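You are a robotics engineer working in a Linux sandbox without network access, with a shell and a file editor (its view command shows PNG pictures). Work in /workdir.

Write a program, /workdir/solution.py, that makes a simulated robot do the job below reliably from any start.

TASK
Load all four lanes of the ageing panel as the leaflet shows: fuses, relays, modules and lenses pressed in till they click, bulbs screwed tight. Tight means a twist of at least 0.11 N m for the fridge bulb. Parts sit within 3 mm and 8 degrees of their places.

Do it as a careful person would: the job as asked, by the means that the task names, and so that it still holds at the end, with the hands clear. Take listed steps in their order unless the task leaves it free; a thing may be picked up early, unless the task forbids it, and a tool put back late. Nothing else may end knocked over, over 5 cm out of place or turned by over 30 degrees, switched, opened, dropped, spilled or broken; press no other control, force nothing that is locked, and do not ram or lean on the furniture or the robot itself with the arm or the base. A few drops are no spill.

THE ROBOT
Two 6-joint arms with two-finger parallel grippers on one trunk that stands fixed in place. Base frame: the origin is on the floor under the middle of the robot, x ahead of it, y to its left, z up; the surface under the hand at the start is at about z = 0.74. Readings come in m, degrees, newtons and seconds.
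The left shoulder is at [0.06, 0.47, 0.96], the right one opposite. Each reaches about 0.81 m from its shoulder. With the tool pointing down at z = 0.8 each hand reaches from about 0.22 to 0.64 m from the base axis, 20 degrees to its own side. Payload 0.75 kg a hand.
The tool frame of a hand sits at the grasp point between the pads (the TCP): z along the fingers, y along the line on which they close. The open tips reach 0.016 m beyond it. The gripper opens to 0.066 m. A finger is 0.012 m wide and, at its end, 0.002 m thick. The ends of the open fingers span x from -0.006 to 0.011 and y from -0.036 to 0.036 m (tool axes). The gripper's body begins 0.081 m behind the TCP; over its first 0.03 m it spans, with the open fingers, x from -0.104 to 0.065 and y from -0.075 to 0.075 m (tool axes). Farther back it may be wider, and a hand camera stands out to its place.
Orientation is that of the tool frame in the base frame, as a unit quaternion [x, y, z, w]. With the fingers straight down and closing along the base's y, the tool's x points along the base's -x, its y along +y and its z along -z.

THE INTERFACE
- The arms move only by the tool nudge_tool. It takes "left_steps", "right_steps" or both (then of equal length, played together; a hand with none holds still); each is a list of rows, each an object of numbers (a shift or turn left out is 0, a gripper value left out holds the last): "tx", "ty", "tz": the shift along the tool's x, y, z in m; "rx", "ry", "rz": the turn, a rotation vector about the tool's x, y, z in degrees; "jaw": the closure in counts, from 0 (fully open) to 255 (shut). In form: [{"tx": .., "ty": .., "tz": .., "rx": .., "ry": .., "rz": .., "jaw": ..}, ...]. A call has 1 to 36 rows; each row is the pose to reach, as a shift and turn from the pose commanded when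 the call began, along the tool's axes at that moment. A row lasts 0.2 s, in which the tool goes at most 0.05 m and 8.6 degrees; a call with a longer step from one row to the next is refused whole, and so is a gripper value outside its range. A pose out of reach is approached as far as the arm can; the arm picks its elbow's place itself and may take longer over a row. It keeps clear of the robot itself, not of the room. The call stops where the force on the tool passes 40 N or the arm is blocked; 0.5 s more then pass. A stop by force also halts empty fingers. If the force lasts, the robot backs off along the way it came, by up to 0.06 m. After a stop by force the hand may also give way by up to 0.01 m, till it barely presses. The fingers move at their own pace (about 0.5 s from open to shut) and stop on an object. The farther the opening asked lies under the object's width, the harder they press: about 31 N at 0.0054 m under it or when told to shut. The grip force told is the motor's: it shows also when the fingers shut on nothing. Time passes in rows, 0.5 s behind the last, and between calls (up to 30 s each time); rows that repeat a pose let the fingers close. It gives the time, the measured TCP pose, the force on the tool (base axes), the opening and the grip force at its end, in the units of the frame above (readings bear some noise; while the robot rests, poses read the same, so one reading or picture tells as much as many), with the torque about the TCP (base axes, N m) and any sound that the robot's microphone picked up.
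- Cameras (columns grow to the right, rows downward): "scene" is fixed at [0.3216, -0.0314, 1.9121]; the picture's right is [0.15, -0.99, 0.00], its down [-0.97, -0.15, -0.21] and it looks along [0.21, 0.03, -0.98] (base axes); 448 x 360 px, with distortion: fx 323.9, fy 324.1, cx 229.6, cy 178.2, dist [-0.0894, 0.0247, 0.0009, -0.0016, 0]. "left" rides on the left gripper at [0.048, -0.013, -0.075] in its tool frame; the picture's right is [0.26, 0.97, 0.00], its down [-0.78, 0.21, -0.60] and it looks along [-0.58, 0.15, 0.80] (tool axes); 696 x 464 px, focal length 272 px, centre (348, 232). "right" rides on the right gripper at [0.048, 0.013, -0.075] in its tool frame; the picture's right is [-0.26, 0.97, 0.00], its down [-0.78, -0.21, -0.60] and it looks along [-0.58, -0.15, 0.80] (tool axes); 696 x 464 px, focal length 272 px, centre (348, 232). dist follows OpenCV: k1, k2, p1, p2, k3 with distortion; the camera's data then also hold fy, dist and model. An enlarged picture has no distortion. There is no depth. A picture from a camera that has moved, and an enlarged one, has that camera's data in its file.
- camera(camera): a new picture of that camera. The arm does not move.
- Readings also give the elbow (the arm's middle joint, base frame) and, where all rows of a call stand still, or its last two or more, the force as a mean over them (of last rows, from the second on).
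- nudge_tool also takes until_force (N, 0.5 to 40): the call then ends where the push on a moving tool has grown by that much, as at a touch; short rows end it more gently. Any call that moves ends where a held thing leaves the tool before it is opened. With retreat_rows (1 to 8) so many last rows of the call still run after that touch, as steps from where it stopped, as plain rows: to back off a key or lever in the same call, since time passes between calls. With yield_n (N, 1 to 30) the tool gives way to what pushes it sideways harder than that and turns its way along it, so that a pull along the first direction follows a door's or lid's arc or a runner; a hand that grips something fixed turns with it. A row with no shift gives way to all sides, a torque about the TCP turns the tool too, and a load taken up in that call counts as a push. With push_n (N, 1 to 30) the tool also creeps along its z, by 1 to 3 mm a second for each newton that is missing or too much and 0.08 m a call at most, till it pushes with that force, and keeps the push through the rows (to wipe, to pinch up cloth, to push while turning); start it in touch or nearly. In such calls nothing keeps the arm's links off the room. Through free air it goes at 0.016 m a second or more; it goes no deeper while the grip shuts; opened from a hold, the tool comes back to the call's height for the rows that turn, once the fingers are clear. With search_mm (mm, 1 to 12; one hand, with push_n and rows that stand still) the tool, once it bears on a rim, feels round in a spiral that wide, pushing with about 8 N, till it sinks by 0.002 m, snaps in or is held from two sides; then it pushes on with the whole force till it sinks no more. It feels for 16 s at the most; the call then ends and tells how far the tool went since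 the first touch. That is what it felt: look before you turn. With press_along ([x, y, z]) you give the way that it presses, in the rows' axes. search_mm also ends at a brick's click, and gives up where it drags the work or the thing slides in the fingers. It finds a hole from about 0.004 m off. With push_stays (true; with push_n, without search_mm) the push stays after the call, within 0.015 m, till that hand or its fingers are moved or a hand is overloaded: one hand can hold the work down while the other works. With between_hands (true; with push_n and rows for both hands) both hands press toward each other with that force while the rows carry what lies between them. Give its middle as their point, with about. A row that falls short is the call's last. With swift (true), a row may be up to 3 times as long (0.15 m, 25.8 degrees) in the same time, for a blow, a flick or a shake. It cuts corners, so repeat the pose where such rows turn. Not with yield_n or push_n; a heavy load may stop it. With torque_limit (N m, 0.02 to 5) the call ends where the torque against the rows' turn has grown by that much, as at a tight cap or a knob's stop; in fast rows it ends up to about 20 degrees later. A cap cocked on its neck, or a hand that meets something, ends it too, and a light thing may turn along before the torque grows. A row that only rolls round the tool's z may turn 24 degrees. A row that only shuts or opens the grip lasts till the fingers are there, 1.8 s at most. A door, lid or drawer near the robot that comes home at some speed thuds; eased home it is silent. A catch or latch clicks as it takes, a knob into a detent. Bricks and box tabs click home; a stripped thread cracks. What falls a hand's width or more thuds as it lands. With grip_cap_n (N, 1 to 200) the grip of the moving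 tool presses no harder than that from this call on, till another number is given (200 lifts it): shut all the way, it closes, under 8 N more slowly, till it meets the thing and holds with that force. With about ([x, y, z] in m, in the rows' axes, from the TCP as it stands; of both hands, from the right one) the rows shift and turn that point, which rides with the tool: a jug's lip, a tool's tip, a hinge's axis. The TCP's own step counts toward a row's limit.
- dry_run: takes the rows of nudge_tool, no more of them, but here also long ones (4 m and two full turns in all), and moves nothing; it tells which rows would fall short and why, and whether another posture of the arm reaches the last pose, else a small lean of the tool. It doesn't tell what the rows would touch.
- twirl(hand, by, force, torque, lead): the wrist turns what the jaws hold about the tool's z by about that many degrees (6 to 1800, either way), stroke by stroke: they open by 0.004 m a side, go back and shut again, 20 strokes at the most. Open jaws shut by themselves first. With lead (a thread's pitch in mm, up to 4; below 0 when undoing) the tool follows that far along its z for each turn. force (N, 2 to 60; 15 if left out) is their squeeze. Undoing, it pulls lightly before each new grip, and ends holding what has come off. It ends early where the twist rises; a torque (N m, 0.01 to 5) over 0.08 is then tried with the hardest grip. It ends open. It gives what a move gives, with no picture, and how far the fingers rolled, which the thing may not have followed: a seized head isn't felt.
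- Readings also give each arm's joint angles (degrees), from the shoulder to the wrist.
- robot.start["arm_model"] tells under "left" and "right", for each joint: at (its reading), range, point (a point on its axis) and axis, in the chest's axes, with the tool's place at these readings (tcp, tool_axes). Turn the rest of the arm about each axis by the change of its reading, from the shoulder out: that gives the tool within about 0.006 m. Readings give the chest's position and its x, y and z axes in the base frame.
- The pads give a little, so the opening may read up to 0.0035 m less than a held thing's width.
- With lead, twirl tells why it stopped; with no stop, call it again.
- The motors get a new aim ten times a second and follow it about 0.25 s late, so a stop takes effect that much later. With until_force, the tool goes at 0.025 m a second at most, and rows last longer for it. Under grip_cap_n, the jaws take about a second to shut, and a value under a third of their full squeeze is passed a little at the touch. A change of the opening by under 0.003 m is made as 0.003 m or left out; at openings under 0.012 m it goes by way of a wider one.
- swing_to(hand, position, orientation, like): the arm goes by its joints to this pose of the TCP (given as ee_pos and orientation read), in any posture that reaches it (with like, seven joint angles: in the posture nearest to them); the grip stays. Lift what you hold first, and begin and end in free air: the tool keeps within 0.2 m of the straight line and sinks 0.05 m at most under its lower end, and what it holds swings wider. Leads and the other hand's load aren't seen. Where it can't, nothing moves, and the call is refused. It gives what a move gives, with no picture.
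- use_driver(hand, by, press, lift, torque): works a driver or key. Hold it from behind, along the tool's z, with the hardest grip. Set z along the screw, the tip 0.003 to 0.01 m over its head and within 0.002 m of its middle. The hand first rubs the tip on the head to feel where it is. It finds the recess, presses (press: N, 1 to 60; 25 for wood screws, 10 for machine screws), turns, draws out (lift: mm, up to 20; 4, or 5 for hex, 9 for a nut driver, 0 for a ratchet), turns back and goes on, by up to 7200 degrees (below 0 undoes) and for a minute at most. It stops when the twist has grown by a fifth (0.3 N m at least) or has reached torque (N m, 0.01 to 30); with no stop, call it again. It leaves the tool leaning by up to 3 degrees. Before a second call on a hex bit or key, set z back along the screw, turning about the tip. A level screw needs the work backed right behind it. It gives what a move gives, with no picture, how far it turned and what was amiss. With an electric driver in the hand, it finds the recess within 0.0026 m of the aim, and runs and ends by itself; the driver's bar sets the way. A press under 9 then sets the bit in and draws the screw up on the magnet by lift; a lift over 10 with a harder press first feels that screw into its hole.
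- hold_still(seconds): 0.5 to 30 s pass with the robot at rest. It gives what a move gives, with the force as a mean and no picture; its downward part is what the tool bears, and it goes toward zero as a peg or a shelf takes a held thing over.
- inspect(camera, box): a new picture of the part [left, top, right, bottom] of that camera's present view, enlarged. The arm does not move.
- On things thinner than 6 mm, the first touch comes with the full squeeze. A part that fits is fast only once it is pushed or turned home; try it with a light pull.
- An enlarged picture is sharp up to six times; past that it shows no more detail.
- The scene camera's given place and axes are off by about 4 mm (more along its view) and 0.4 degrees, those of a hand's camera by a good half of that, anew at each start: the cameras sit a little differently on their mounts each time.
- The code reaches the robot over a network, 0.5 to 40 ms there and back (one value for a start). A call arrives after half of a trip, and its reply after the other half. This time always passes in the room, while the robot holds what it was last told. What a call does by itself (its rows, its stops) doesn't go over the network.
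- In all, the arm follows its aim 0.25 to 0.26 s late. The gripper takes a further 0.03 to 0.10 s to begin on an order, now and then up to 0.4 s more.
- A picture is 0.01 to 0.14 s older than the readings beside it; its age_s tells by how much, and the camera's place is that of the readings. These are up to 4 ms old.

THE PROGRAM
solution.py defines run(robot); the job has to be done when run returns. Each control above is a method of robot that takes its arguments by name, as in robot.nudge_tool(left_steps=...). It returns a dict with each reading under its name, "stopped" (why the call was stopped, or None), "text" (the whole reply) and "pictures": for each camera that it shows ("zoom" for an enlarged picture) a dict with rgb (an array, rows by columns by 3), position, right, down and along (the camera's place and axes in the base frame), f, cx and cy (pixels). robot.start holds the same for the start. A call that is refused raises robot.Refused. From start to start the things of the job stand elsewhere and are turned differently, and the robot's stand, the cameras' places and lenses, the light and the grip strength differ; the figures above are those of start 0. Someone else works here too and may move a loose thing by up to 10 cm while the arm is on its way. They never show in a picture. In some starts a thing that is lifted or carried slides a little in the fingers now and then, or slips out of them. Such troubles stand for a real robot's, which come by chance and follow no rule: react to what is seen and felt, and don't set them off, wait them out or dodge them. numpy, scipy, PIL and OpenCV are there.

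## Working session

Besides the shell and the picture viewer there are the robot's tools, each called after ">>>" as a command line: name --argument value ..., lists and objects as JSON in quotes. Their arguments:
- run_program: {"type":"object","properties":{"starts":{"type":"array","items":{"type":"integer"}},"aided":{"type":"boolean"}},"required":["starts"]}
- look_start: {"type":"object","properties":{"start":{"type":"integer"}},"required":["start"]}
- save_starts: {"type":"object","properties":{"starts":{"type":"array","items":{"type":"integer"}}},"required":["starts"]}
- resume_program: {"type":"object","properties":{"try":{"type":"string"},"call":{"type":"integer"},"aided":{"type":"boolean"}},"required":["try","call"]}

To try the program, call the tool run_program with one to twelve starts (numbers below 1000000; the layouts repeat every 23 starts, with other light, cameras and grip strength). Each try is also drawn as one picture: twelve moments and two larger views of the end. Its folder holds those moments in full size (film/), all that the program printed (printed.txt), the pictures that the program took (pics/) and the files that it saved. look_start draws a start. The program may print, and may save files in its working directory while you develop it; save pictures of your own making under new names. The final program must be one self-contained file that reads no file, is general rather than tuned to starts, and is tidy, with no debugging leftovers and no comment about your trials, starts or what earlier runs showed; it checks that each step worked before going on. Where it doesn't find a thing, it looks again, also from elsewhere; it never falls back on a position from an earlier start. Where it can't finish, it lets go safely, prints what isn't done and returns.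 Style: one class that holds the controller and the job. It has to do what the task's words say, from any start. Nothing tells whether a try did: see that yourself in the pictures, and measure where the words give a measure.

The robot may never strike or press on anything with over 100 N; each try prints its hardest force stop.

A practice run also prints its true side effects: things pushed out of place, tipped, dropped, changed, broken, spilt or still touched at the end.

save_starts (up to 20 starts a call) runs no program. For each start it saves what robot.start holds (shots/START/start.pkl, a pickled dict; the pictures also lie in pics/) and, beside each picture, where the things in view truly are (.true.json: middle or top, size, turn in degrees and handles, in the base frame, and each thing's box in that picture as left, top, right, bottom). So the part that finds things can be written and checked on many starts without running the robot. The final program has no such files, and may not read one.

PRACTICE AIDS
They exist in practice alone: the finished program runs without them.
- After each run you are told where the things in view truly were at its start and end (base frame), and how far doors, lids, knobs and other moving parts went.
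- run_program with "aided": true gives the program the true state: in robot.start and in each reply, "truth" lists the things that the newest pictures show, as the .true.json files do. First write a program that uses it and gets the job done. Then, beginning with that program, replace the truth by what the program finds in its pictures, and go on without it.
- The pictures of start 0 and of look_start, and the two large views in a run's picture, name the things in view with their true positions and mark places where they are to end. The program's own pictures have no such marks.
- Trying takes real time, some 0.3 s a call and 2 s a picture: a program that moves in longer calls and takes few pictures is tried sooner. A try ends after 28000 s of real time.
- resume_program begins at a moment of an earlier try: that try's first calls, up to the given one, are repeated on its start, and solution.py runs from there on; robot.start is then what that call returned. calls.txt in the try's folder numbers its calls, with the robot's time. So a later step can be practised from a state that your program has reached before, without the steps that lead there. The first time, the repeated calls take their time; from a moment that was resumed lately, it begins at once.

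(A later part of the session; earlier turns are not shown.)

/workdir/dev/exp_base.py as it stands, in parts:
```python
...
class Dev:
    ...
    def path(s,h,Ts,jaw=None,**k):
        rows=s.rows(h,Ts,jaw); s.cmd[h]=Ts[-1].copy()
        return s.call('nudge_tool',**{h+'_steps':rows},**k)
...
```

>>> run_program --starts '[517,518,519,520,521,522,523,524,525,526,527,528]' --aided false

```text
start 517: the program ran to its end; ended at 2085 s after 1262 calls; force stops 0; side effects: none; picture: runs/052_start517/film.png
truly, at the start (base frame, m): banded fuse middle [0.554, 0.309, 0.753], turned -4.0 degrees; banded fuse middle [0.55, 0.251, 0.753], turned -4.0 degrees; banded fuse middle [0.546, 0.196, 0.753], turned -4.0 degrees; banded fuse middle [0.542, 0.136, 0.753], turned -4.0 degrees; blue relay middle [0.405, 0.307, 0.758], turned -60.0 degrees; black relay middle [0.396, 0.107, 0.758], turned -120.0 degrees; black relay middle [0.466, 0.102, 0.758], turned -69.0 degrees; blue relay middle [0.383, 0.229, 0.758], turned -94.0 degrees; chip module middle [0.519, -0.334, 0.746], turned -125.0 degrees; chip module middle [0.422, -0.335, 0.746], turned -51.0 degrees; chip module middle [0.448, -0.434, 0.746], turned -56.0 degrees; chip module middle [0.491, -0.531, 0.746], turned -60.0 degrees; clear lens middle [0.657, -0.321, 0.751], turned -110.0 degrees; orange lens middle [0.671, -0.479, 0.751], turned -124.0 degrees; clear lens middle [0.662, -0.395, 0.751], turned -109.0 degrees; orange lens middle [0.584, -0.549, 0.751], turned -80.0 degrees
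truly, at the end (base frame, m): banded fuse middle [0.521, 0.005, 0.775], turned -90.0 degrees; banded fuse middle [0.521, -0.065, 0.775], turned -90.0 degrees; banded fuse middle [0.521, -0.135, 0.775], turned -90.0 degrees; banded fuse middle [0.521, -0.205, 0.775], turned -90.0 degrees; blue relay middle [0.563, 0.006, 0.783], turned -90.0 degrees; black relay middle [0.563, -0.065, 0.782], turned 89.0 degrees; black relay middle [0.563, -0.135, 0.783], turned -91.0 degrees; blue relay middle [0.563, -0.205, 0.782], turned -88.0 degrees; chip module middle [0.469, 0.005, 0.771], turned 90.0 degrees; chip module middle [0.469, -0.135, 0.771], turned -90.0 degrees; clear lens middle [0.469, 0.005, 0.776], turned 91.0 degrees; orange lens middle [0.469, -0.065, 0.776], turned 90.0 degrees; clear lens middle [0.469, -0.135, 0.776], turned 90.0 degrees; orange lens middle [0.469, -0.205, 0.776], turned -90.0 degrees; fridge bulb middle [0.611, 0.005, 0.799], turned -146.0 degrees; fridge bulb middle [0.611, -0.065, 0.799], turned -179.0 degrees
All four lanes are loaded.

start 518: the program ran to its end; ended at 2101 s after 1285 calls; force stops 0; side effects: none; picture: runs/052_start518/film.png
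truly, at the start (base frame, m): banded fuse middle [0.557, 0.295, 0.753], turned 2.0 degrees; banded fuse middle [0.558, 0.237, 0.753], turned 2.0 degrees; banded fuse middle [0.56, 0.181, 0.753], turned 2.0 degrees; banded fuse middle [0.562, 0.121, 0.753], turned 2.0 degrees; blue relay middle [0.415, 0.172, 0.758], turned -110.0 degrees; black relay middle [0.364, 0.137, 0.758], turned -121.0 degrees; black relay middle [0.493, 0.171, 0.758], turned -95.0 degrees; blue relay middle [0.428, 0.235, 0.758], turned -105.0 degrees; chip module middle [0.444, -0.331, 0.746], turned -56.0 degrees; chip module middle [0.51, -0.392, 0.746], turned -96.0 degrees; chip module middle [0.418, -0.482, 0.746], turned -71.0 degrees; chip module middle [0.395, -0.404, 0.746], turned -80.0 degrees; clear lens middle [0.658, -0.318, 0.751], turned -67.0 degrees; orange lens middle [0.673, -0.494, 0.751], turned -96.0 degrees; clear lens middle [0.572, -0.337, 0.751], turned -81.0 degrees; orange lens middle [0.588, -0.463, 0.751], turned -95.0 degrees
truly, at the end (base frame, m): banded fuse middle [0.521, 0.005, 0.775], turned -90.0 degrees; banded fuse middle [0.521, -0.065, 0.775], turned -90.0 degrees; banded fuse middle [0.521, -0.136, 0.775], turned -90.0 degrees; banded fuse middle [0.521, -0.206, 0.775], turned -90.0 degrees; blue relay middle [0.563, -0.205, 0.782], turned 91.0 degrees; black relay middle [0.562, -0.135, 0.783], turned -91.0 degrees; black relay middle [0.563, -0.065, 0.783], turned -91.0 degrees; blue relay middle [0.563, 0.006, 0.783], turned 91.0 degrees; chip module middle [0.469, 0.005, 0.771], turned -90.0 degrees; chip module middle [0.469, -0.135, 0.771], turned -90.0 degrees; clear lens middle [0.469, 0.005, 0.776], turned -91.0 degrees; orange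 lens middle [0.469, -0.065, 0.776], turned -90.0 degrees; clear lens middle [0.469, -0.135, 0.776], turned -91.0 degrees; orange lens middle [0.469, -0.205, 0.776], turned 90.0 degrees; fridge bulb middle [0.611, 0.005, 0.799], turned -59.0 degrees; fridge bulb middle [0.611, -0.065, 0.799], turned -177.0 degrees
All four lanes are loaded.

start 519: the program ran to its end; ended at 2159 s after 1367 calls; force stops 0; side effects: none; picture: runs/052_start519/film.png
truly, at the start (base frame, m): banded fuse middle [0.575, 0.34, 0.753], turned -5.0 degrees; banded fuse middle [0.57, 0.282, 0.753], turned -5.0 degrees; banded fuse middle [0.565, 0.227, 0.753], turned -5.0 degrees; banded fuse middle [0.56, 0.167, 0.753], turned -5.0 degrees; blue relay middle [0.38, 0.298, 0.758], turned -109.0 degrees; black relay middle [0.395, 0.122, 0.758], turned -110.0 degrees; black relay middle [0.498, 0.109, 0.758], turned -102.0 degrees; blue relay middle [0.373, 0.222, 0.758], turned -90.0 degrees; chip module middle [0.441, -0.303, 0.746], turned -89.0 degrees; chip module middle [0.402, -0.377, 0.746], turned -119.0 degrees; chip module middle [0.495, -0.379, 0.746], turned -122.0 degrees; chip module middle [0.466, -0.529, 0.746], turned -104.0 degrees; clear lens middle [0.575, -0.322, 0.751], turned -115.0 degrees; orange lens middle [0.497, -0.464, 0.751], turned -52.0 degrees; clear lens middle [0.667, -0.308, 0.751], turned -103.0 degrees; orange lens middle [0.683, -0.451, 0.751], turned -60.0 degrees
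truly, at the end (base frame, m): banded fuse middle [0.521, 0.006, 0.775], turned -90.0 degrees; banded fuse middle [0.521, -0.066, 0.775], turned -90.0 degrees; banded fuse middle [0.521, -0.135, 0.775], turned -90.0 degrees; banded fuse middle [0.521, -0.205, 0.775], turned -90.0 degrees; blue relay middle [0.564, 0.005, 0.783], turned 90.0 degrees; black relay middle [0.563, -0.065, 0.782], turned 89.0 degrees; black relay middle [0.563, -0.135, 0.783], turned 90.0 degrees; blue relay middle [0.563, -0.205, 0.782], turned -89.0 degrees; chip module middle [0.469, 0.005, 0.771], turned -90.0 degrees; chip module middle [0.469, -0.135, 0.771], turned 90.0 degrees; clear lens middle [0.469, 0.005, 0.776], turned 90.0 degrees; orange lens middle [0.469, -0.065, 0.776], turned -90.0 degrees; clear lens middle [0.469, -0.135, 0.776], turned 90.0 degrees; orange lens middle [0.469, -0.205, 0.776], turned -90.0 degrees; fridge bulb middle [0.611, 0.005, 0.799], turned -90.0 degrees; fridge bulb middle [0.611, -0.065, 0.799], turned -174.0 degrees
All four lanes are loaded.

start 520: the program ran to its end; ended at 1944 s after 1178 calls; force stops 0; side effects: none; picture: runs/052_start520/film.png
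truly, at the start (base frame, m): banded fuse middle [0.574, 0.308, 0.753], turned -4.0 degrees; banded fuse middle [0.57, 0.25, 0.753], turned -4.0 degrees; banded fuse middle [0.566, 0.194, 0.753], turned -4.0 degrees; banded fuse middle [0.562, 0.134, 0.753], turned -4.0 degrees; blue relay middle [0.358, 0.17, 0.758], turned -55.0 degrees; black relay middle [0.409, 0.13, 0.758], turned -95.0 degrees; black relay middle [0.492, 0.164, 0.758], turned -110.0 degrees; blue relay middle [0.412, 0.229, 0.758], turned -57.0 degrees; chip module middle [0.486, -0.309, 0.746], turned -86.0 degrees; chip module middle [0.39, -0.373, 0.746], turned -94.0 degrees; chip module middle [0.514, -0.443, 0.746], turned -94.0 degrees; chip module middle [0.493, -0.533, 0.746], turned -104.0 degrees; clear lens middle [0.595, -0.328, 0.751], turned -56.0 degrees; orange lens middle [0.516, -0.383, 0.751], turned -83.0 degrees; clear lens middle [0.677, -0.362, 0.751], turned -101.0 degrees; orange lens middle [0.568, -0.558, 0.751], turned -74.0 degrees
truly, at the end (base frame, m): banded fuse middle [0.521, 0.006, 0.775], turned -90.0 degrees; banded fuse middle [0.521, -0.066, 0.775], turned -90.0 degrees; banded fuse middle [0.521, -0.135, 0.775], turned -90.0 degrees; banded fuse middle [0.521, -0.205, 0.775], turned -90.0 degrees; blue relay middle [0.563, -0.205, 0.782], turned -89.0 degrees; black relay middle [0.563, -0.135, 0.782], turned -88.0 degrees; black relay middle [0.563, -0.066, 0.783], turned 89.0 degrees; blue relay middle [0.563, 0.006, 0.783], turned -89.0 degrees; chip module middle [0.469, 0.005, 0.771], turned -90.0 degrees; chip module middle [0.469, -0.135, 0.771], turned -90.0 degrees; clear lens middle [0.469, 0.005, 0.776], turned -91.0 degrees; orange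 lens middle [0.469, -0.065, 0.776], turned -90.0 degrees; clear lens middle [0.469, -0.135, 0.776], turned 90.0 degrees; orange lens middle [0.469, -0.205, 0.776], turned -90.0 degrees; fridge bulb middle [0.611, 0.005, 0.799], turned -164.0 degrees; fridge bulb middle [0.611, -0.065, 0.799], turned 165.0 degrees
All four lanes are loaded.

start 521: the program ran to its end; ended at 2128 s after 1314 calls; force stops 0; side effects: none; picture: runs/052_start521/film.png
truly, at the start (base frame, m): banded fuse middle [0.538, 0.33, 0.753], turned 0.0 degrees; banded fuse middle [0.539, 0.272, 0.753], turned 0.0 degrees; banded fuse middle [0.539, 0.216, 0.753], turned 0.0 degrees; banded fuse middle [0.539, 0.156, 0.753], turned 0.0 degrees; blue relay middle [0.365, 0.26, 0.758], turned -123.0 degrees; black relay middle [0.429, 0.171, 0.758], turned -101.0 degrees; black relay middle [0.382, 0.037, 0.758], turned -103.0 degrees; blue relay middle [0.599, 0.259, 0.758], turned -96.0 degrees; chip module middle [0.512, -0.308, 0.746], turned -112.0 degrees; chip module middle [0.376, -0.316, 0.746], turned -116.0 degrees; chip module middle [0.463, -0.378, 0.746], turned -97.0 degrees; chip module middle [0.463, -0.453, 0.746], turned -109.0 degrees; clear lens middle [0.632, -0.296, 0.751], turned -95.0 degrees; orange lens middle [0.723, -0.467, 0.751], turned -60.0 degrees; clear lens middle [0.628, -0.401, 0.751], turned -102.0 degrees; orange lens middle [0.583, -0.529, 0.751], turned -69.0 degrees
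truly, at the end (base frame, m): banded fuse middle [0.521, 0.006, 0.775], turned -90.0 degrees; banded fuse middle [0.521, -0.066, 0.775], turned -90.0 degrees; banded fuse middle [0.521, -0.136, 0.775], turned -90.0 degrees; banded fuse middle [0.521, -0.206, 0.775], turned -90.0 degrees; blue relay middle [0.564, 0.004, 0.783], turned 89.0 degrees; black relay middle [0.562, -0.065, 0.783], turned 90.0 degrees; black relay middle [0.563, -0.135, 0.783], turned 92.0 degrees; blue relay middle [0.563, -0.205, 0.783], turned 90.0 degrees; chip module middle [0.469, 0.005, 0.771], turned 90.0 degrees; chip module middle [0.469, -0.135, 0.771], turned -90.0 degrees; clear lens middle [0.469, 0.005, 0.776], turned -91.0 degrees; orange lens middle [0.469, -0.065, 0.776], turned -91.0 degrees; clear lens middle [0.469, -0.135, 0.776], turned -91.0 degrees; orange lens middle [0.469, -0.205, 0.776], turned -90.0 degrees; fridge bulb middle [0.611, 0.005, 0.799], turned -51.0 degrees; fridge bulb middle [0.611, -0.065, 0.799], turned -178.0 degrees
All four lanes are loaded.

start 522: the program ran to its end; ended at 2057 s after 1285 calls; force stops 1, the hardest at 40 N; side effects: none; picture: runs/052_start522/film.png
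truly, at the start (base frame, m): banded fuse middle [0.541, 0.314, 0.753], turned 7.0 degrees; banded fuse middle [0.549, 0.256, 0.753], turned 7.0 degrees; banded fuse middle [0.556, 0.201, 0.753], turned 7.0 degrees; banded fuse middle [0.563, 0.141, 0.753], turned 7.0 degrees; blue relay middle [0.364, 0.18, 0.758], turned -97.0 degrees; black relay middle [0.423, 0.207, 0.758], turned -113.0 degrees; black relay middle [0.397, 0.115, 0.758], turned -124.0 degrees; blue relay middle [0.48, 0.214, 0.758], turned -103.0 degrees; chip module middle [0.463, -0.329, 0.746], turned -69.0 degrees; chip module middle [0.381, -0.327, 0.746], turned -124.0 degrees; chip module middle [0.485, -0.429, 0.746], turned -89.0 degrees; chip module middle [0.361, -0.437, 0.746], turned -104.0 degrees; clear lens middle [0.577, -0.313, 0.751], turned -75.0 degrees; orange lens middle [0.509, -0.487, 0.751], turned -114.0 degrees; clear lens middle [0.572, -0.412, 0.751], turned -99.0 degrees; orange lens middle [0.718, -0.495, 0.751], turned -55.0 degrees
truly, at the end (base frame, m): banded fuse middle [0.521, 0.005, 0.775], turned -90.0 degrees; banded fuse middle [0.521, -0.064, 0.775], turned -90.0 degrees; banded fuse middle [0.521, -0.136, 0.775], turned -90.0 degrees; banded fuse middle [0.521, -0.205, 0.775], turned -90.0 degrees; blue relay middle [0.563, -0.204, 0.783], turned 91.0 degrees; black relay middle [0.563, -0.066, 0.783], turned 89.0 degrees; black relay middle [0.563, -0.136, 0.783], turned 91.0 degrees; blue relay middle [0.563, 0.006, 0.783], turned 90.0 degrees; chip module middle [0.469, 0.005, 0.771], turned 90.0 degrees; chip module middle [0.469, -0.135, 0.771], turned -90.0 degrees; clear lens middle [0.469, 0.005, 0.776], turned -90.0 degrees; orange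 lens middle [0.469, -0.065, 0.776], turned 90.0 degrees; clear lens middle [0.469, -0.135, 0.776], turned 90.0 degrees; orange lens middle [0.469, -0.205, 0.776], turned -90.0 degrees; fridge bulb middle [0.611, 0.005, 0.799], turned -104.0 degrees; fridge bulb middle [0.611, -0.065, 0.799], turned 179.0 degrees
All four lanes are loaded.

start 523: the program ran to its end; ended at 1905 s after 1148 calls; force stops 0; side effects: none; picture: runs/052_start523/film.png
truly, at the start (base frame, m): banded fuse middle [0.582, 0.291, 0.753], turned -4.0 degrees; banded fuse middle [0.578, 0.233, 0.753], turned -4.0 degrees; banded fuse middle [0.574, 0.178, 0.753], turned -4.0 degrees; banded fuse middle [0.57, 0.118, 0.753], turned -4.0 degrees; blue relay middle [0.387, 0.261, 0.758], turned -98.0 degrees; black relay middle [0.375, 0.054, 0.758], turned -55.0 degrees; black relay middle [0.429, 0.095, 0.758], turned -88.0 degrees; blue relay middle [0.346, 0.155, 0.758], turned -128.0 degrees; chip module middle [0.519, -0.34, 0.746], turned -84.0 degrees; chip module middle [0.448, -0.334, 0.746], turned -116.0 degrees; chip module middle [0.428, -0.483, 0.746], turned -110.0 degrees; chip module middle [0.469, -0.531, 0.746], turned -88.0 degrees; clear lens middle [0.659, -0.325, 0.751], turned -105.0 degrees; orange lens middle [0.502, -0.421, 0.751], turned -125.0 degrees; clear lens middle [0.652, -0.404, 0.751], turned -82.0 degrees; orange lens middle [0.698, -0.556, 0.751], turned -124.0 degrees
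truly, at the end (base frame, m): banded fuse middle [0.521, 0.006, 0.775], turned -90.0 degrees; banded fuse middle [0.521, -0.066, 0.775], turned -90.0 degrees; banded fuse middle [0.521, -0.136, 0.775], turned -90.0 degrees; banded fuse middle [0.521, -0.206, 0.775], turned -90.0 degrees; blue relay middle [0.563, 0.006, 0.783], turned 91.0 degrees; black relay middle [0.563, -0.135, 0.783], turned -91.0 degrees; black relay middle [0.563, -0.065, 0.783], turned -89.0 degrees; blue relay middle [0.563, -0.205, 0.782], turned 91.0 degrees; chip module middle [0.469, 0.005, 0.771], turned 90.0 degrees; chip module middle [0.469, -0.135, 0.771], turned -90.0 degrees; clear lens middle [0.469, 0.005, 0.776], turned 90.0 degrees; orange lens middle [0.469, -0.065, 0.776], turned 90.0 degrees; clear lens middle [0.469, -0.135, 0.776], turned -91.0 degrees; orange lens middle [0.469, -0.205, 0.776], turned 90.0 degrees; fridge bulb middle [0.611, 0.005, 0.799], turned -48.0 degrees; fridge bulb middle [0.611, -0.065, 0.799], turned -173.0 degrees
All four lanes are loaded.

start 524: the program ran to its end; ended at 1993 s after 1247 calls; force stops 0; side effects: none; picture: runs/052_start524/film.png
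truly, at the start (base frame, m): banded fuse middle [0.599, 0.32, 0.753], turned 2.0 degrees; banded fuse middle [0.601, 0.262, 0.753], turned 2.0 degrees; banded fuse middle [0.603, 0.206, 0.753], turned 2.0 degrees; banded fuse middle [0.605, 0.146, 0.753], turned 2.0 degrees; blue relay middle [0.368, 0.303, 0.758], turned -88.0 degrees; black relay middle [0.368, 0.149, 0.758], turned -126.0 degrees; black relay middle [0.375, 0.06, 0.758], turned -113.0 degrees; blue relay middle [0.371, 0.209, 0.758], turned -97.0 degrees; chip module middle [0.528, -0.324, 0.746], turned -89.0 degrees; chip module middle [0.41, -0.299, 0.746], turned -110.0 degrees; chip module middle [0.404, -0.415, 0.746], turned -70.0 degrees; chip module middle [0.394, -0.516, 0.746], turned -129.0 degrees; clear lens middle [0.515, -0.382, 0.751], turned -81.0 degrees; orange lens middle [0.696, -0.374, 0.751], turned -69.0 degrees; clear lens middle [0.599, -0.409, 0.751], turned -90.0 degrees; orange lens middle [0.558, -0.519, 0.751], turned -118.0 degrees
truly, at the end (base frame, m): banded fuse middle [0.521, 0.005, 0.775], turned -90.0 degrees; banded fuse middle [0.521, -0.065, 0.775], turned -90.0 degrees; banded fuse middle [0.521, -0.135, 0.775], turned -90.0 degrees; banded fuse middle [0.521, -0.206, 0.775], turned -90.0 degrees; blue relay middle [0.563, 0.005, 0.782], turned -89.0 degrees; black relay middle [0.562, -0.065, 0.783], turned 89.0 degrees; black relay middle [0.563, -0.135, 0.783], turned 89.0 degrees; blue relay middle [0.563, -0.205, 0.782], turned 91.0 degrees; chip module middle [0.469, 0.005, 0.771], turned -90.0 degrees; chip module middle [0.469, -0.135, 0.771], turned -90.0 degrees; clear lens middle [0.469, 0.005, 0.776], turned -90.0 degrees; orange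 lens middle [0.469, -0.065, 0.776], turned -91.0 degrees; clear lens middle [0.469, -0.135, 0.776], turned -91.0 degrees; orange lens middle [0.469, -0.205, 0.776], turned 90.0 degrees; fridge bulb middle [0.611, 0.005, 0.799], turned -134.0 degrees; fridge bulb middle [0.611, -0.065, 0.799], turned -170.0 degrees
All four lanes are loaded.

start 525: the program ran to its end; ended at 2248 s after 1425 calls; force stops 0; side effects: none; picture: runs/052_start525/film.png
truly, at the start (base frame, m): banded fuse middle [0.552, 0.303, 0.753], turned -1.0 degrees; banded fuse middle [0.551, 0.245, 0.753], turned -1.0 degrees; banded fuse middle [0.551, 0.189, 0.753], turned -1.0 degrees; banded fuse middle [0.55, 0.129, 0.753], turned -1.0 degrees; blue relay middle [0.425, 0.251, 0.758], turned -84.0 degrees; black relay middle [0.38, 0.149, 0.758], turned -91.0 degrees; black relay middle [0.617, 0.109, 0.758], turned -91.0 degrees; blue relay middle [0.427, 0.189, 0.758], turned -97.0 degrees; chip module middle [0.386, -0.259, 0.746], turned -74.0 degrees; chip module middle [0.497, -0.387, 0.746], turned -79.0 degrees; chip module middle [0.501, -0.332, 0.746], turned -77.0 degrees; chip module middle [0.415, -0.547, 0.746], turned -103.0 degrees; clear lens middle [0.586, -0.331, 0.751], turned -54.0 degrees; orange lens middle [0.542, -0.468, 0.751], turned -127.0 degrees; clear lens middle [0.703, -0.322, 0.751], turned -113.0 degrees; orange lens middle [0.734, -0.436, 0.751], turned -116.0 degrees
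truly, at the end (base frame, m): banded fuse middle [0.521, 0.006, 0.775], turned -90.0 degrees; banded fuse middle [0.521, -0.065, 0.775], turned -90.0 degrees; banded fuse middle [0.521, -0.136, 0.775], turned -90.0 degrees; banded fuse middle [0.521, -0.205, 0.775], turned -90.0 degrees; blue relay middle [0.563, 0.006, 0.783], turned -89.0 degrees; black relay middle [0.562, -0.065, 0.783], turned -89.0 degrees; black relay middle [0.562, -0.136, 0.783], turned -91.0 degrees; blue relay middle [0.563, -0.205, 0.782], turned 91.0 degrees; chip module middle [0.469, 0.005, 0.771], turned -90.0 degrees; chip module middle [0.469, -0.135, 0.771], turned -90.0 degrees; clear lens middle [0.469, 0.005, 0.776], turned -90.0 degrees; orange lens middle [0.469, -0.065, 0.776], turned 90.0 degrees; clear lens middle [0.469, -0.135, 0.776], turned 90.0 degrees; orange lens middle [0.469, -0.205, 0.776], turned 90.0 degrees; fridge bulb middle [0.611, 0.005, 0.799], turned -89.0 degrees; fridge bulb middle [0.611, -0.065, 0.799], turned -178.0 degrees
All four lanes are loaded.

start 526: the program ran to its end; ended at 1981 s after 1197 calls; force stops 0; side effects: none; picture: runs/052_start526/film.png
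truly, at the start (base frame, m): banded fuse middle [0.572, 0.292, 0.753], turned -6.0 degrees; banded fuse middle [0.566, 0.234, 0.753], turned -6.0 degrees; banded fuse middle [0.561, 0.178, 0.753], turned -6.0 degrees; banded fuse middle [0.555, 0.119, 0.753], turned -6.0 degrees; blue relay middle [0.431, 0.307, 0.758], turned -119.0 degrees; black relay middle [0.394, 0.075, 0.758], turned -94.0 degrees; black relay middle [0.35, 0.052, 0.758], turned -64.0 degrees; blue relay middle [0.502, 0.278, 0.758], turned -101.0 degrees; chip module middle [0.511, -0.339, 0.746], turned -106.0 degrees; chip module middle [0.389, -0.279, 0.746], turned -98.0 degrees; chip module middle [0.394, -0.426, 0.746], turned -57.0 degrees; chip module middle [0.525, -0.565, 0.746], turned -126.0 degrees; clear lens middle [0.6, -0.298, 0.751], turned -95.0 degrees; orange lens middle [0.578, -0.45, 0.751], turned -93.0 degrees; clear lens middle [0.703, -0.394, 0.751], turned -108.0 degrees; orange lens middle [0.617, -0.518, 0.751], turned -67.0 degrees
truly, at the end (base frame, m): banded fuse middle [0.521, 0.006, 0.775], turned -90.0 degrees; banded fuse middle [0.521, -0.065, 0.775], turned -90.0 degrees; banded fuse middle [0.521, -0.136, 0.775], turned -90.0 degrees; banded fuse middle [0.521, -0.205, 0.775], turned -90.0 degrees; blue relay middle [0.564, 0.006, 0.783], turned 91.0 degrees; black relay middle [0.562, -0.065, 0.783], turned 89.0 degrees; black relay middle [0.563, -0.135, 0.783], turned -90.0 degrees; blue relay middle [0.563, -0.205, 0.782], turned 91.0 degrees; chip module middle [0.469, 0.005, 0.771], turned -89.0 degrees; chip module middle [0.469, -0.135, 0.771], turned -89.0 degrees; clear lens middle [0.469, 0.005, 0.776], turned -90.0 degrees;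 orange lens middle [0.469, -0.065, 0.776], turned -90.0 degrees; clear lens middle [0.469, -0.135, 0.776], turned 90.0 degrees; orange lens middle [0.469, -0.205, 0.776], turned -90.0 degrees; fridge bulb middle [0.611, 0.005, 0.799], turned -61.0 degrees; fridge bulb middle [0.611, -0.065, 0.799], turned -164.0 degrees
All four lanes are loaded.

start 527: the program ran to its end; ended at 1942 s after 1150 calls; force stops 0; side effects: none; picture: runs/052_start527/film.png
truly, at the start (base frame, m): banded fuse middle [0.558, 0.347, 0.753], turned -6.0 degrees; banded fuse middle [0.552, 0.289, 0.753], turned -6.0 degrees; banded fuse middle [0.547, 0.234, 0.753], turned -6.0 degrees; banded fuse middle [0.541, 0.174, 0.753], turned -6.0 degrees; blue relay middle [0.44, 0.186, 0.758], turned -117.0 degrees; black relay middle [0.432, 0.132, 0.758], turned -89.0 degrees; black relay middle [0.465, 0.087, 0.758], turned -91.0 degrees; blue relay middle [0.373, 0.246, 0.758], turned -95.0 degrees; chip module middle [0.384, -0.315, 0.746], turned -56.0 degrees; chip module middle [0.513, -0.358, 0.746], turned -57.0 degrees; chip module middle [0.401, -0.394, 0.746], turned -60.0 degrees; chip module middle [0.461, -0.547, 0.746], turned -97.0 degrees; clear lens middle [0.693, -0.327, 0.751], turned -91.0 degrees; orange lens middle [0.678, -0.394, 0.751], turned -71.0 degrees; clear lens middle [0.593, -0.398, 0.751], turned -100.0 degrees; orange lens middle [0.678, -0.471, 0.751], turned -95.0 degrees
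truly, at the end (base frame, m): banded fuse middle [0.521, 0.004, 0.775], turned -90.0 degrees; banded fuse middle [0.521, -0.065, 0.775], turned -90.0 degrees; banded fuse middle [0.521, -0.135, 0.775], turned -90.0 degrees; banded fuse middle [0.521, -0.206, 0.775], turned -90.0 degrees; blue relay middle [0.563, -0.205, 0.782], turned 91.0 degrees; black relay middle [0.562, -0.065, 0.783], turned -91.0 degrees; black relay middle [0.563, -0.136, 0.783], turned -89.0 degrees; blue relay middle [0.564, 0.005, 0.783], turned -90.0 degrees; chip module middle [0.469, -0.135, 0.771], turned -90.0 degrees; clear lens middle [0.469, -0.135, 0.776], turned 90.0 degrees; orange lens middle [0.469, -0.205, 0.776], turned -90.0 degrees; fridge bulb middle [0.611, 0.005, 0.799], turned -155.0 degrees; fridge bulb middle [0.611, -0.065, 0.799], turned -84.0 degrees; fridge bulb middle [0.611, -0.135, 0.799], turned -171.0 degrees; fridge bulb middle [0.611, -0.205, 0.799], turned 159.0 degrees; fuse rest middle [0.549, 0.261, 0.745], turned -96.0 degrees
All four lanes are loaded.

start 528: the program ran to its end; ended at 2023 s after 1221 calls; force stops 0; side effects: none; picture: runs/052_start528/film.png
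truly, at the start (base frame, m): banded fuse middle [0.542, 0.319, 0.753], turned 7.0 degrees; banded fuse middle [0.549, 0.262, 0.753], turned 7.0 degrees; banded fuse middle [0.555, 0.206, 0.753], turned 7.0 degrees; banded fuse middle [0.562, 0.147, 0.753], turned 7.0 degrees; blue relay middle [0.418, 0.254, 0.758], turned -85.0 degrees; black relay middle [0.397, 0.124, 0.758], turned -86.0 degrees; black relay middle [0.448, 0.132, 0.758], turned -87.0 degrees; blue relay middle [0.459, 0.215, 0.758], turned -75.0 degrees; chip module middle [0.427, -0.309, 0.746], turned -83.0 degrees; chip module middle [0.426, -0.39, 0.746], turned -68.0 degrees; chip module middle [0.455, -0.463, 0.746], turned -77.0 degrees; chip module middle [0.37, -0.48, 0.746], turned -94.0 degrees; clear lens middle [0.688, -0.308, 0.751], turned -119.0 degrees; orange lens middle [0.684, -0.462, 0.751], turned -106.0 degrees; clear lens middle [0.715, -0.386, 0.751], turned -80.0 degrees; orange lens middle [0.472, -0.552, 0.751], turned -109.0 degrees
truly, at the end (base frame, m): banded fuse middle [0.521, 0.006, 0.775], turned -90.0 degrees; banded fuse middle [0.521, -0.065, 0.775], turned -90.0 degrees; banded fuse middle [0.521, -0.136, 0.775], turned -90.0 degrees; banded fuse middle [0.521, -0.205, 0.775], turned -90.0 degrees; blue relay middle [0.563, 0.006, 0.783], turned -89.0 degrees; black relay middle [0.563, -0.136, 0.783], turned -89.0 degrees; black relay middle [0.562, -0.065, 0.782], turned -91.0 degrees; blue relay middle [0.563, -0.205, 0.783], turned -89.0 degrees; chip module middle [0.469, 0.005, 0.771], turned -90.0 degrees; chip module middle [0.469, -0.135, 0.771], turned -91.0 degrees; clear lens middle [0.469, 0.005, 0.776], turned 90.0 degrees; orange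 lens middle [0.469, -0.065, 0.776], turned 90.0 degrees; clear lens middle [0.469, -0.135, 0.776], turned -91.0 degrees; orange lens middle [0.469, -0.205, 0.776], turned 90.0 degrees; fridge bulb middle [0.611, 0.005, 0.799], turned -161.0 degrees; fridge bulb middle [0.611, -0.065, 0.799], turned -170.0 degrees
All four lanes are loaded.
```

```bash
cd /workdir && cmp solution.py dev/final_052.py && echo same && for r in runs/052_*; do echo $r $(cat $r/printed.txt); done; ls runs/052_start527 runs/052_start527/film; tail -5 runs/052_start527/calls.txt; grep -n -i "stop" runs/052_start522/calls.txt | head
```

```text
same
runs/052_start517 All four lanes are loaded.
runs/052_start518 All four lanes are loaded.
runs/052_start519 All four lanes are loaded.
runs/052_start520 All four lanes are loaded.
runs/052_start521 All four lanes are loaded.
runs/052_start522 All four lanes are loaded.
runs/052_start523 All four lanes are loaded.
runs/052_start524 All four lanes are loaded.
runs/052_start525 All four lanes are loaded.
runs/052_start526 All four lanes are loaded.
runs/052_start527 All four lanes are loaded.
runs/052_start528 All four lanes are loaded.
runs/052_start527:
calls.txt
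film
film.png
pics
printed.txt
solution.py

runs/052_start527/film:
00_0s.png
01_85s.png
02_132s.png
03_213s.png
04_314s.png
05_480s.png
06_668s.png
07_979s.png
08_1150s.png
09_1418s.png
10_1661s.png
11_1942s.png
1146 1929.4 s nudge_tool
1147 1930.9 s nudge_tool
1148 1932.7 s nudge_tool
1149 1934.6 s nudge_tool
1150 1942.1 s nudge_tool
```

View /workdir/runs/052_start527/film.png

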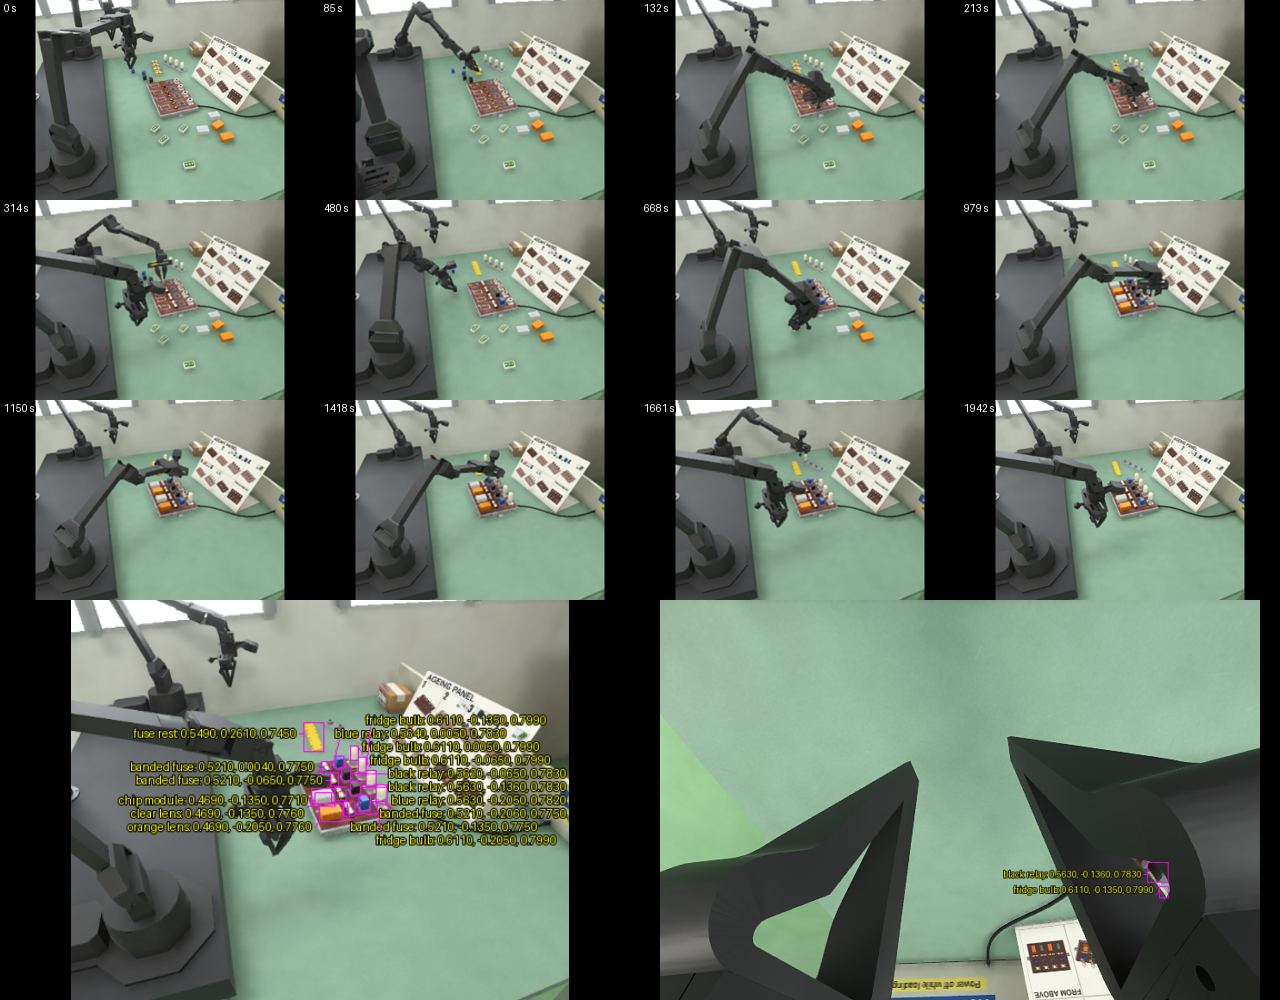

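```bash
cd /workdir && python3 - <<'EOF'
import cv2, glob, numpy as np
ims=[]
for r in sorted(glob.glob('runs/052_*')):
    fs=sorted(glob.glob(r+'/film/*.png'))
    f=fs[9] if '527' in r else fs[-1]
    im=cv2.imread(f); b,g,rr=[im[...,k].astype(int) for k in range(3)]
    m=((rr>g*1.45)&(rr>b*1.45)&(rr>70)&(g<110)).astype(np.uint8)
    m=cv2.dilate(m,np.ones((9,9)))
    n,l,st,c=cv2.connectedComponentsWithStats(m); k=1+np.argmax(st[1:,4])
    x,y,w,h=st[k,:4]; s=int(max(w,h)*1.25)
    p=cv2.getRectSubPix(im,(s,s),(x+w/2,y+h/2)); p=cv2.resize(p,(380,380),interpolation=cv2.INTER_CUBIC)
    cv2.putText(p,r[-3:]+' '+f.split('_')[-1][:-4],(5,20),0,0.6,(0,255,255),2); ims.append(p)
cv2.imwrite('v/a.png',np.vstack([np.hstack(ims[i:i+4]) for i in (0,4,8)]))
EOF
head -3 runs/052_start522/calls.txt; grep -c . runs/052_start522/calls.txt; grep -n "swing_to" runs/052_start522/calls.txt | tail -5; ls runs/052_start522/pics | wc -l
```

```text
1 1.9 s swing_to
2 5.4 s swing_to
3 5.4 s inspect
1285
22:22 32.0 s swing_to
24:24 35.1 s swing_to
26:26 38.6 s swing_to
862:862 1308.5 s swing_to
957:957 1507.7 s swing_to
622
```

View /workdir/v/a.png

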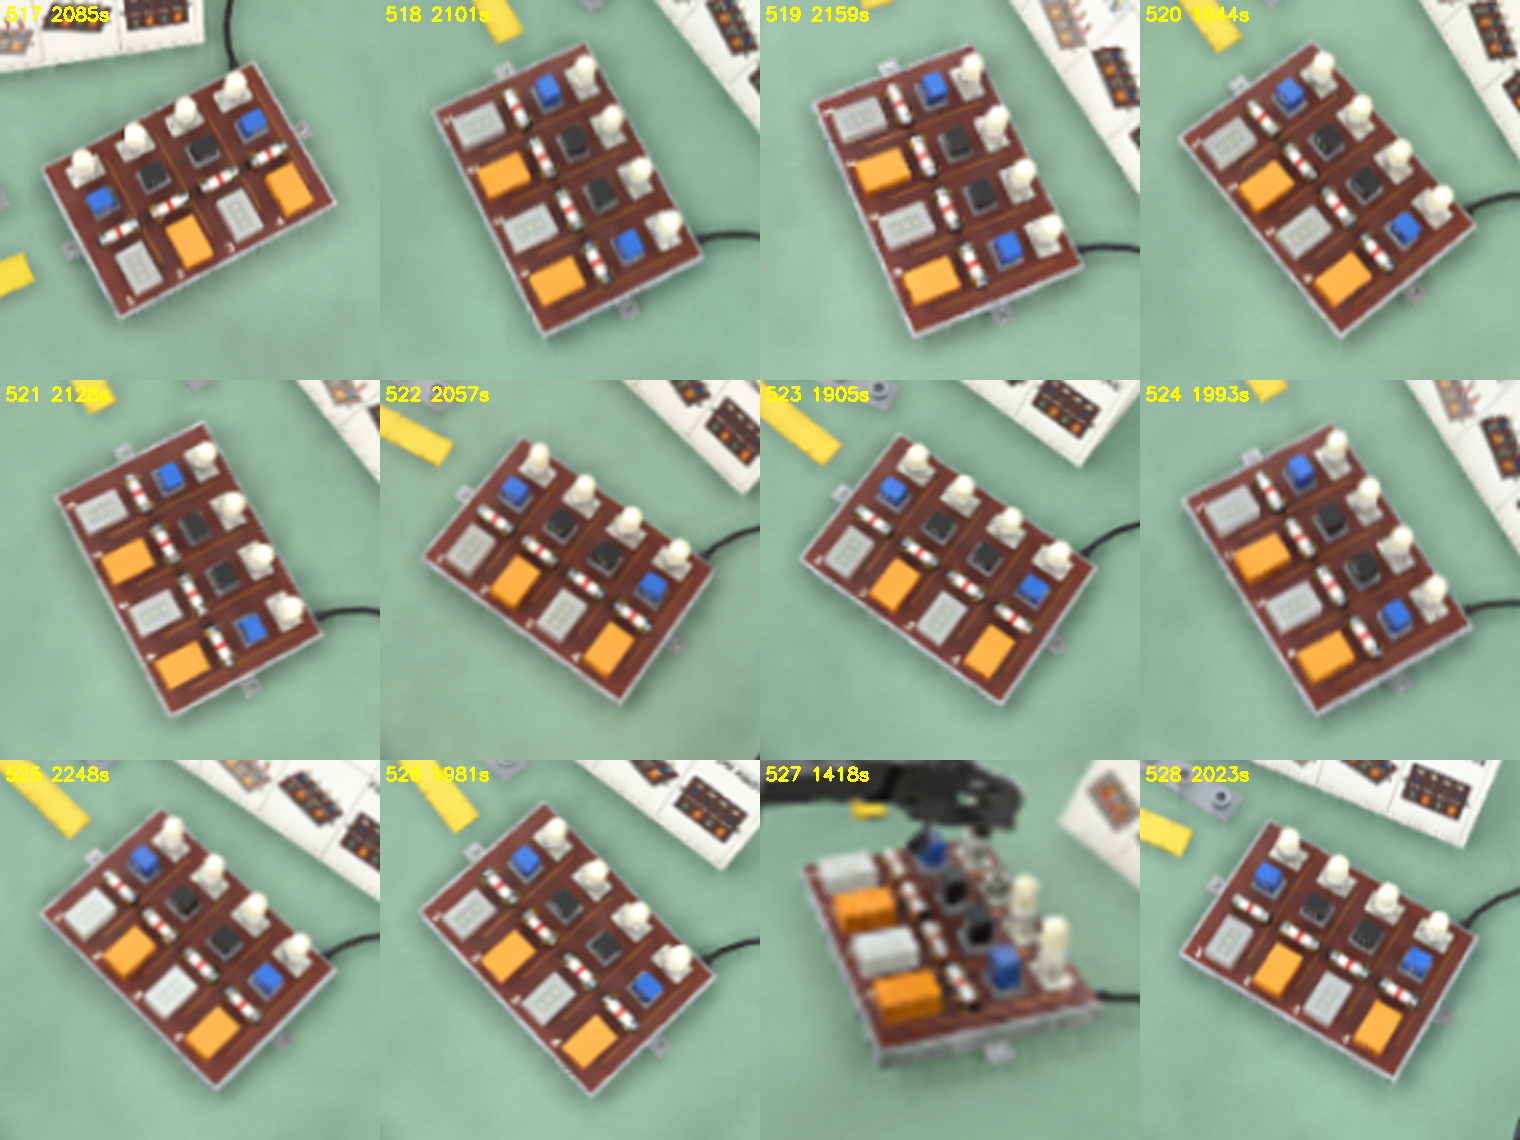

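```bash
cd /workdir && python3 - <<'EOF'
import glob
for r in sorted(glob.glob('runs/052_*')):
    L=[l.split() for l in open(r+'/calls.txt')]
    k=[l[3] for l in L]
    s=[i+1 for i in range(1,len(k)) if k[i]=='inspect' and k[i-1]!='inspect']
    print(r[-3:], 'surveys at', s, 'swings', [i+1 for i in range(27,len(k)) if k[i]=='swing_to'])
EOF
cat dev/pm.py; sed -n 850,866p runs/052_start522/calls.txt | tr '\n' ';'; echo; sed -n 945,960p runs/052_start522/calls.txt | tr '\n' ';'
```

```text
517 surveys at [3, 29] swings []
518 surveys at [3, 29, 268] swings []
519 surveys at [3, 29] swings []
520 surveys at [3, 29] swings []
521 surveys at [3, 29, 235] swings []
522 surveys at [3, 29] swings [862, 957]
523 surveys at [3, 29] swings []
524 surveys at [4, 30] swings []
525 surveys at [3, 29] swings []
526 surveys at [3, 29] swings []
527 surveys at [3, 29] swings []
528 surveys at [3, 29, 226] swings []
import sys,glob,os,cv2,numpy as np
R=glob.glob('/workdir/runs/%s'%sys.argv[1])[0]; cols=int(sys.argv[2]); sc=float(sys.argv[3]); a,b=int(sys.argv[4]),int(sys.argv[5]); st=int(sys.argv[6]) if len(sys.argv)>6 else 1
fs=sorted(glob.glob(R+'/pics/*.png'),key=lambda f:int(os.path.basename(f).split('_')[0]))
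fs=[f for f in fs if a<=int(os.path.basename(f).split('_')[0])<=b][::st]
ims=[]
for f in fs:
    im=cv2.resize(cv2.imread(f),(int(696*sc),int(464*sc)),interpolation=cv2.INTER_AREA); cv2.putText(im,os.path.basename(f)[:-4],(4,16),0,0.5,(0,0,255),2); ims.append(im)
while len(ims)%cols: ims.append(ims[0]*0)
cv2.imwrite('/workdir/v/a.png',np.vstack([np.hstack(ims[i:i+cols]) for i in range(0,len(ims),cols)])); print(len(fs))
850 1289.8 s nudge_tool;851 1297.3 s nudge_tool;852 1297.3 s camera;853 1300.1 s nudge_tool;854 1301.0 s nudge_tool;855 1302.0 s nudge_tool;856 1302.9 s nudge_tool;857 1304.0 s nudge_tool;858 1304.0 s camera;859 1305.5 s nudge_tool;860 1306.6 s nudge_tool;861 1307.8 s nudge_tool;862 1308.5 s swing_to;863 1313.4 s nudge_tool;864 1313.4 s camera;865 1315.9 s nudge_tool;866 1315.9 s camera;
945 1483.0 s camera;946 1484.6 s nudge_tool;947 1489.2 s nudge_tool;948 1490.1 s nudge_tool;949 1491.6 s nudge_tool;950 1492.5 s nudge_tool;951 1493.4 s nudge_tool;952 1494.7 s nudge_tool;953 1496.8 s nudge_tool;954 1497.7 s nudge_tool;955 1499.6 s nudge_tool;956 1507.0 s nudge_tool;957 1507.7 s swing_to;958 1513.3 s nudge_tool;959 1513.3 s camera;960 1514.3 s nudge_tool;
```

```bash
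cd /workdir && ls runs/052_start522/pics/*.png | sed 's/.*\///' | sort -n | awk -F_ '$1>835 && $1<965' | tr '\n' ' '; python3 - <<'EOF'
import cv2, glob, os, numpy as np
def pics(run,ns):
    out=[]
    fs={int(os.path.basename(f).split('_')[0]):f for f in glob.glob('runs/052_start%d/pics/*.png'%run)}
    for n in ns:
        f=fs[n]; im=cv2.resize(cv2.imread(f),(382,255),interpolation=cv2.INTER_AREA); cv2.putText(im,'%d %s'%(run,os.path.basename(f)[:-4]),(4,16),0,0.5,(0,0,255),2); out.append(im)
    return out
def before(run,n,k):
    fs=sorted(int(os.path.basename(f).split('_')[0]) for f in glob.glob('runs/052_start%d/pics/*.png'%run))
    return [x for x in fs if x<n][-k:]
rows=[pics(518,before(518,268,4)),pics(521,before(521,235,4)),pics(528,before(528,226,4)),pics(522,before(522,865,4)),pics(522,before(522,960,4))]
cv2.imwrite('v/a.png',np.vstack([np.hstack(r) for r in rows]))
EOF
```

```text
836_right.png 841_right.png 847_right.png 852_right.png 857_right.png 862_right.png 867_right.png 873_right.png 886_left.png 891_left.png 895_left.png 897_left.png 900_left.png 907_right.png 913_right.png 919_right.png 921_right.png 926_right.png 933_right.png 938_right.png 943_right.png 949_right.png 954_right.png 959_right.png 964_right.png 
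```

View /workdir/v/a.png

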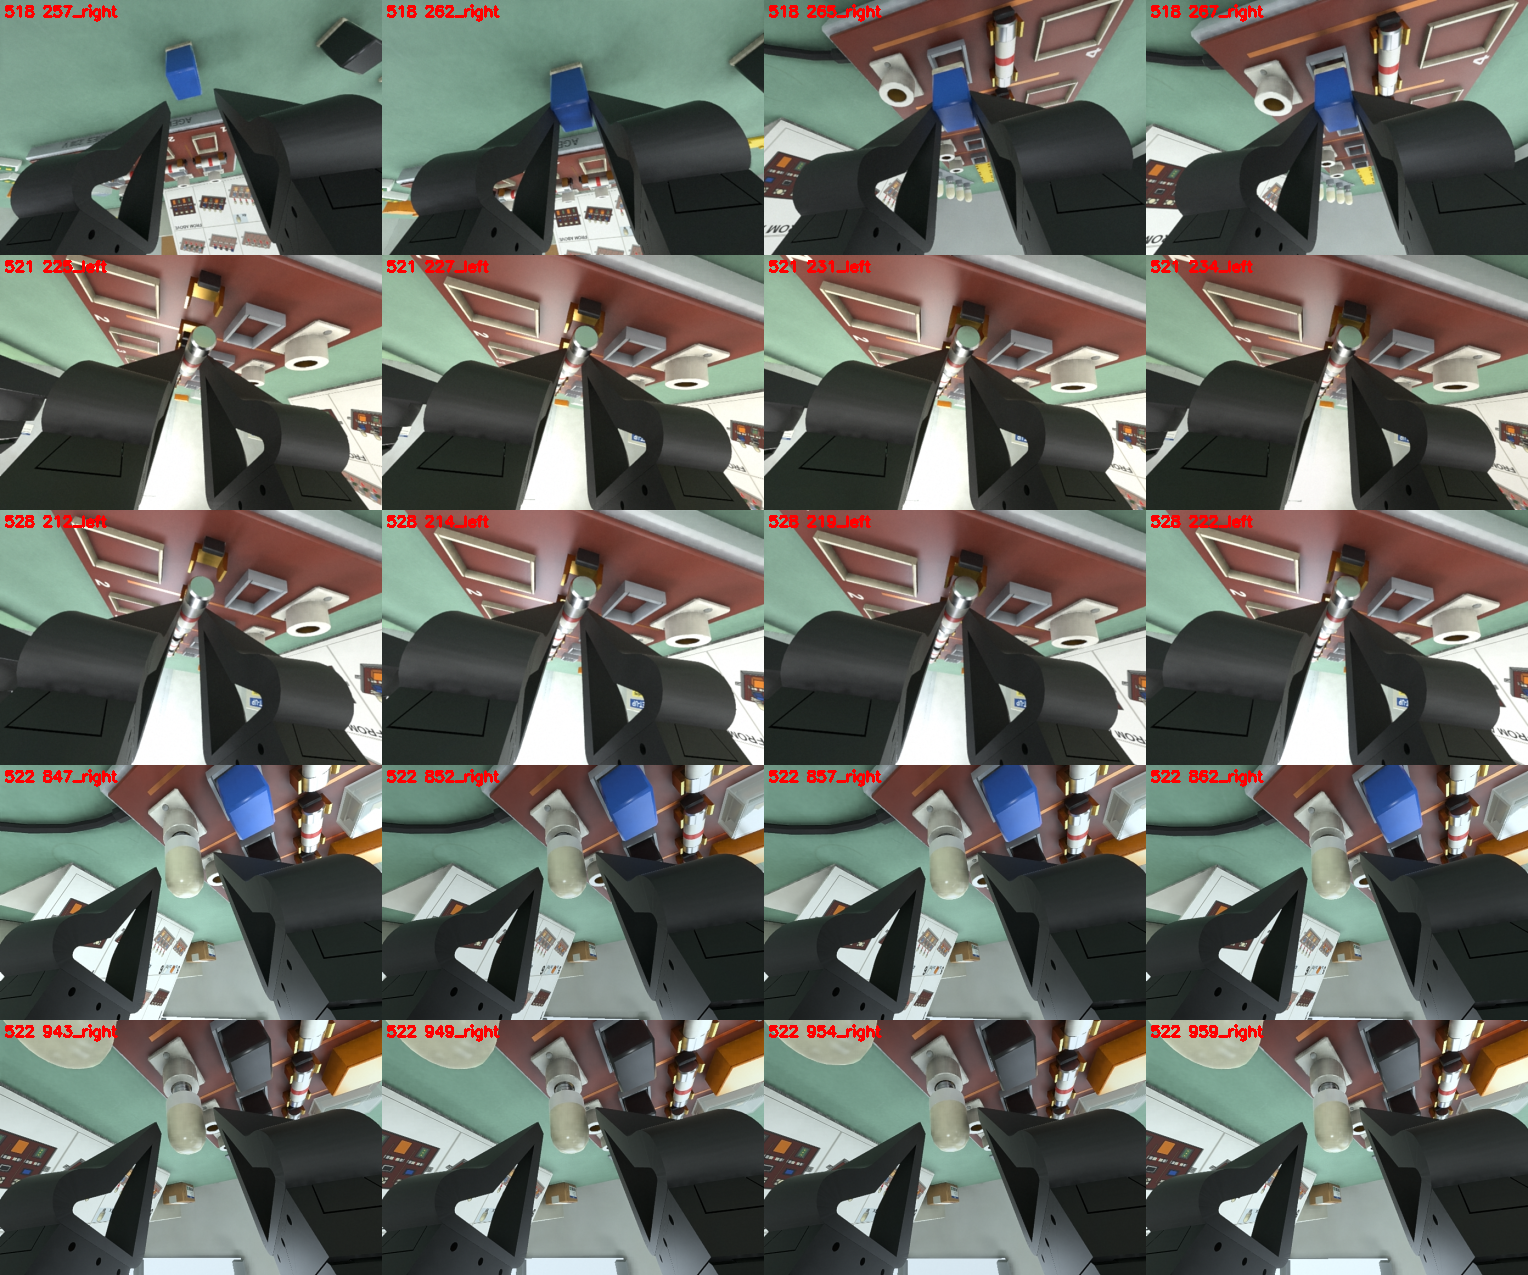

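```bash
cd /workdir && cat > dev/pc.py <<'EOF'
"""pc.py run:start:call:before:after ... : the pictures around a call of any run"""
import cv2, glob, os, sys, numpy as np
rows=[]
for a in sys.argv[1:]:
    run,st,n,b,c=a.split(':'); n,b,c=int(n),int(b),int(c); R='/workdir/runs/%s_start%s'%(run,st)
    fs=[f for f in sorted(glob.glob(R+'/pics/*.png'),key=lambda f:int(os.path.basename(f).split('_')[0])) if not os.path.basename(f).startswith('000')]
    calls=[int(l.split()[0]) for l in open(R+'/calls.txt') if l.split()[3] in('camera','inspect')]
    assert len(calls)==len(fs),(len(calls),len(fs))
    i=sum(k<n for k in calls); row=[]
    for k,f in list(zip(calls,fs))[i-b:i+c]:
        im=cv2.resize(cv2.imread(f),(382,255),interpolation=cv2.INTER_AREA); cv2.putText(im,'%s #%d %s'%(st,k,os.path.basename(f)[:-4]),(4,16),0,0.5,(0,0,255),2); row.append(im)
    rows.append(np.hstack(row))
cv2.imwrite('/workdir/v/a.png',np.vstack(rows))
EOF
python3 dev/pc.py 052:518:268:4:0 052:521:235:4:0 052:528:226:4:0 052:522:862:2:2 052:522:957:2:2
```

```text
(no output)
```

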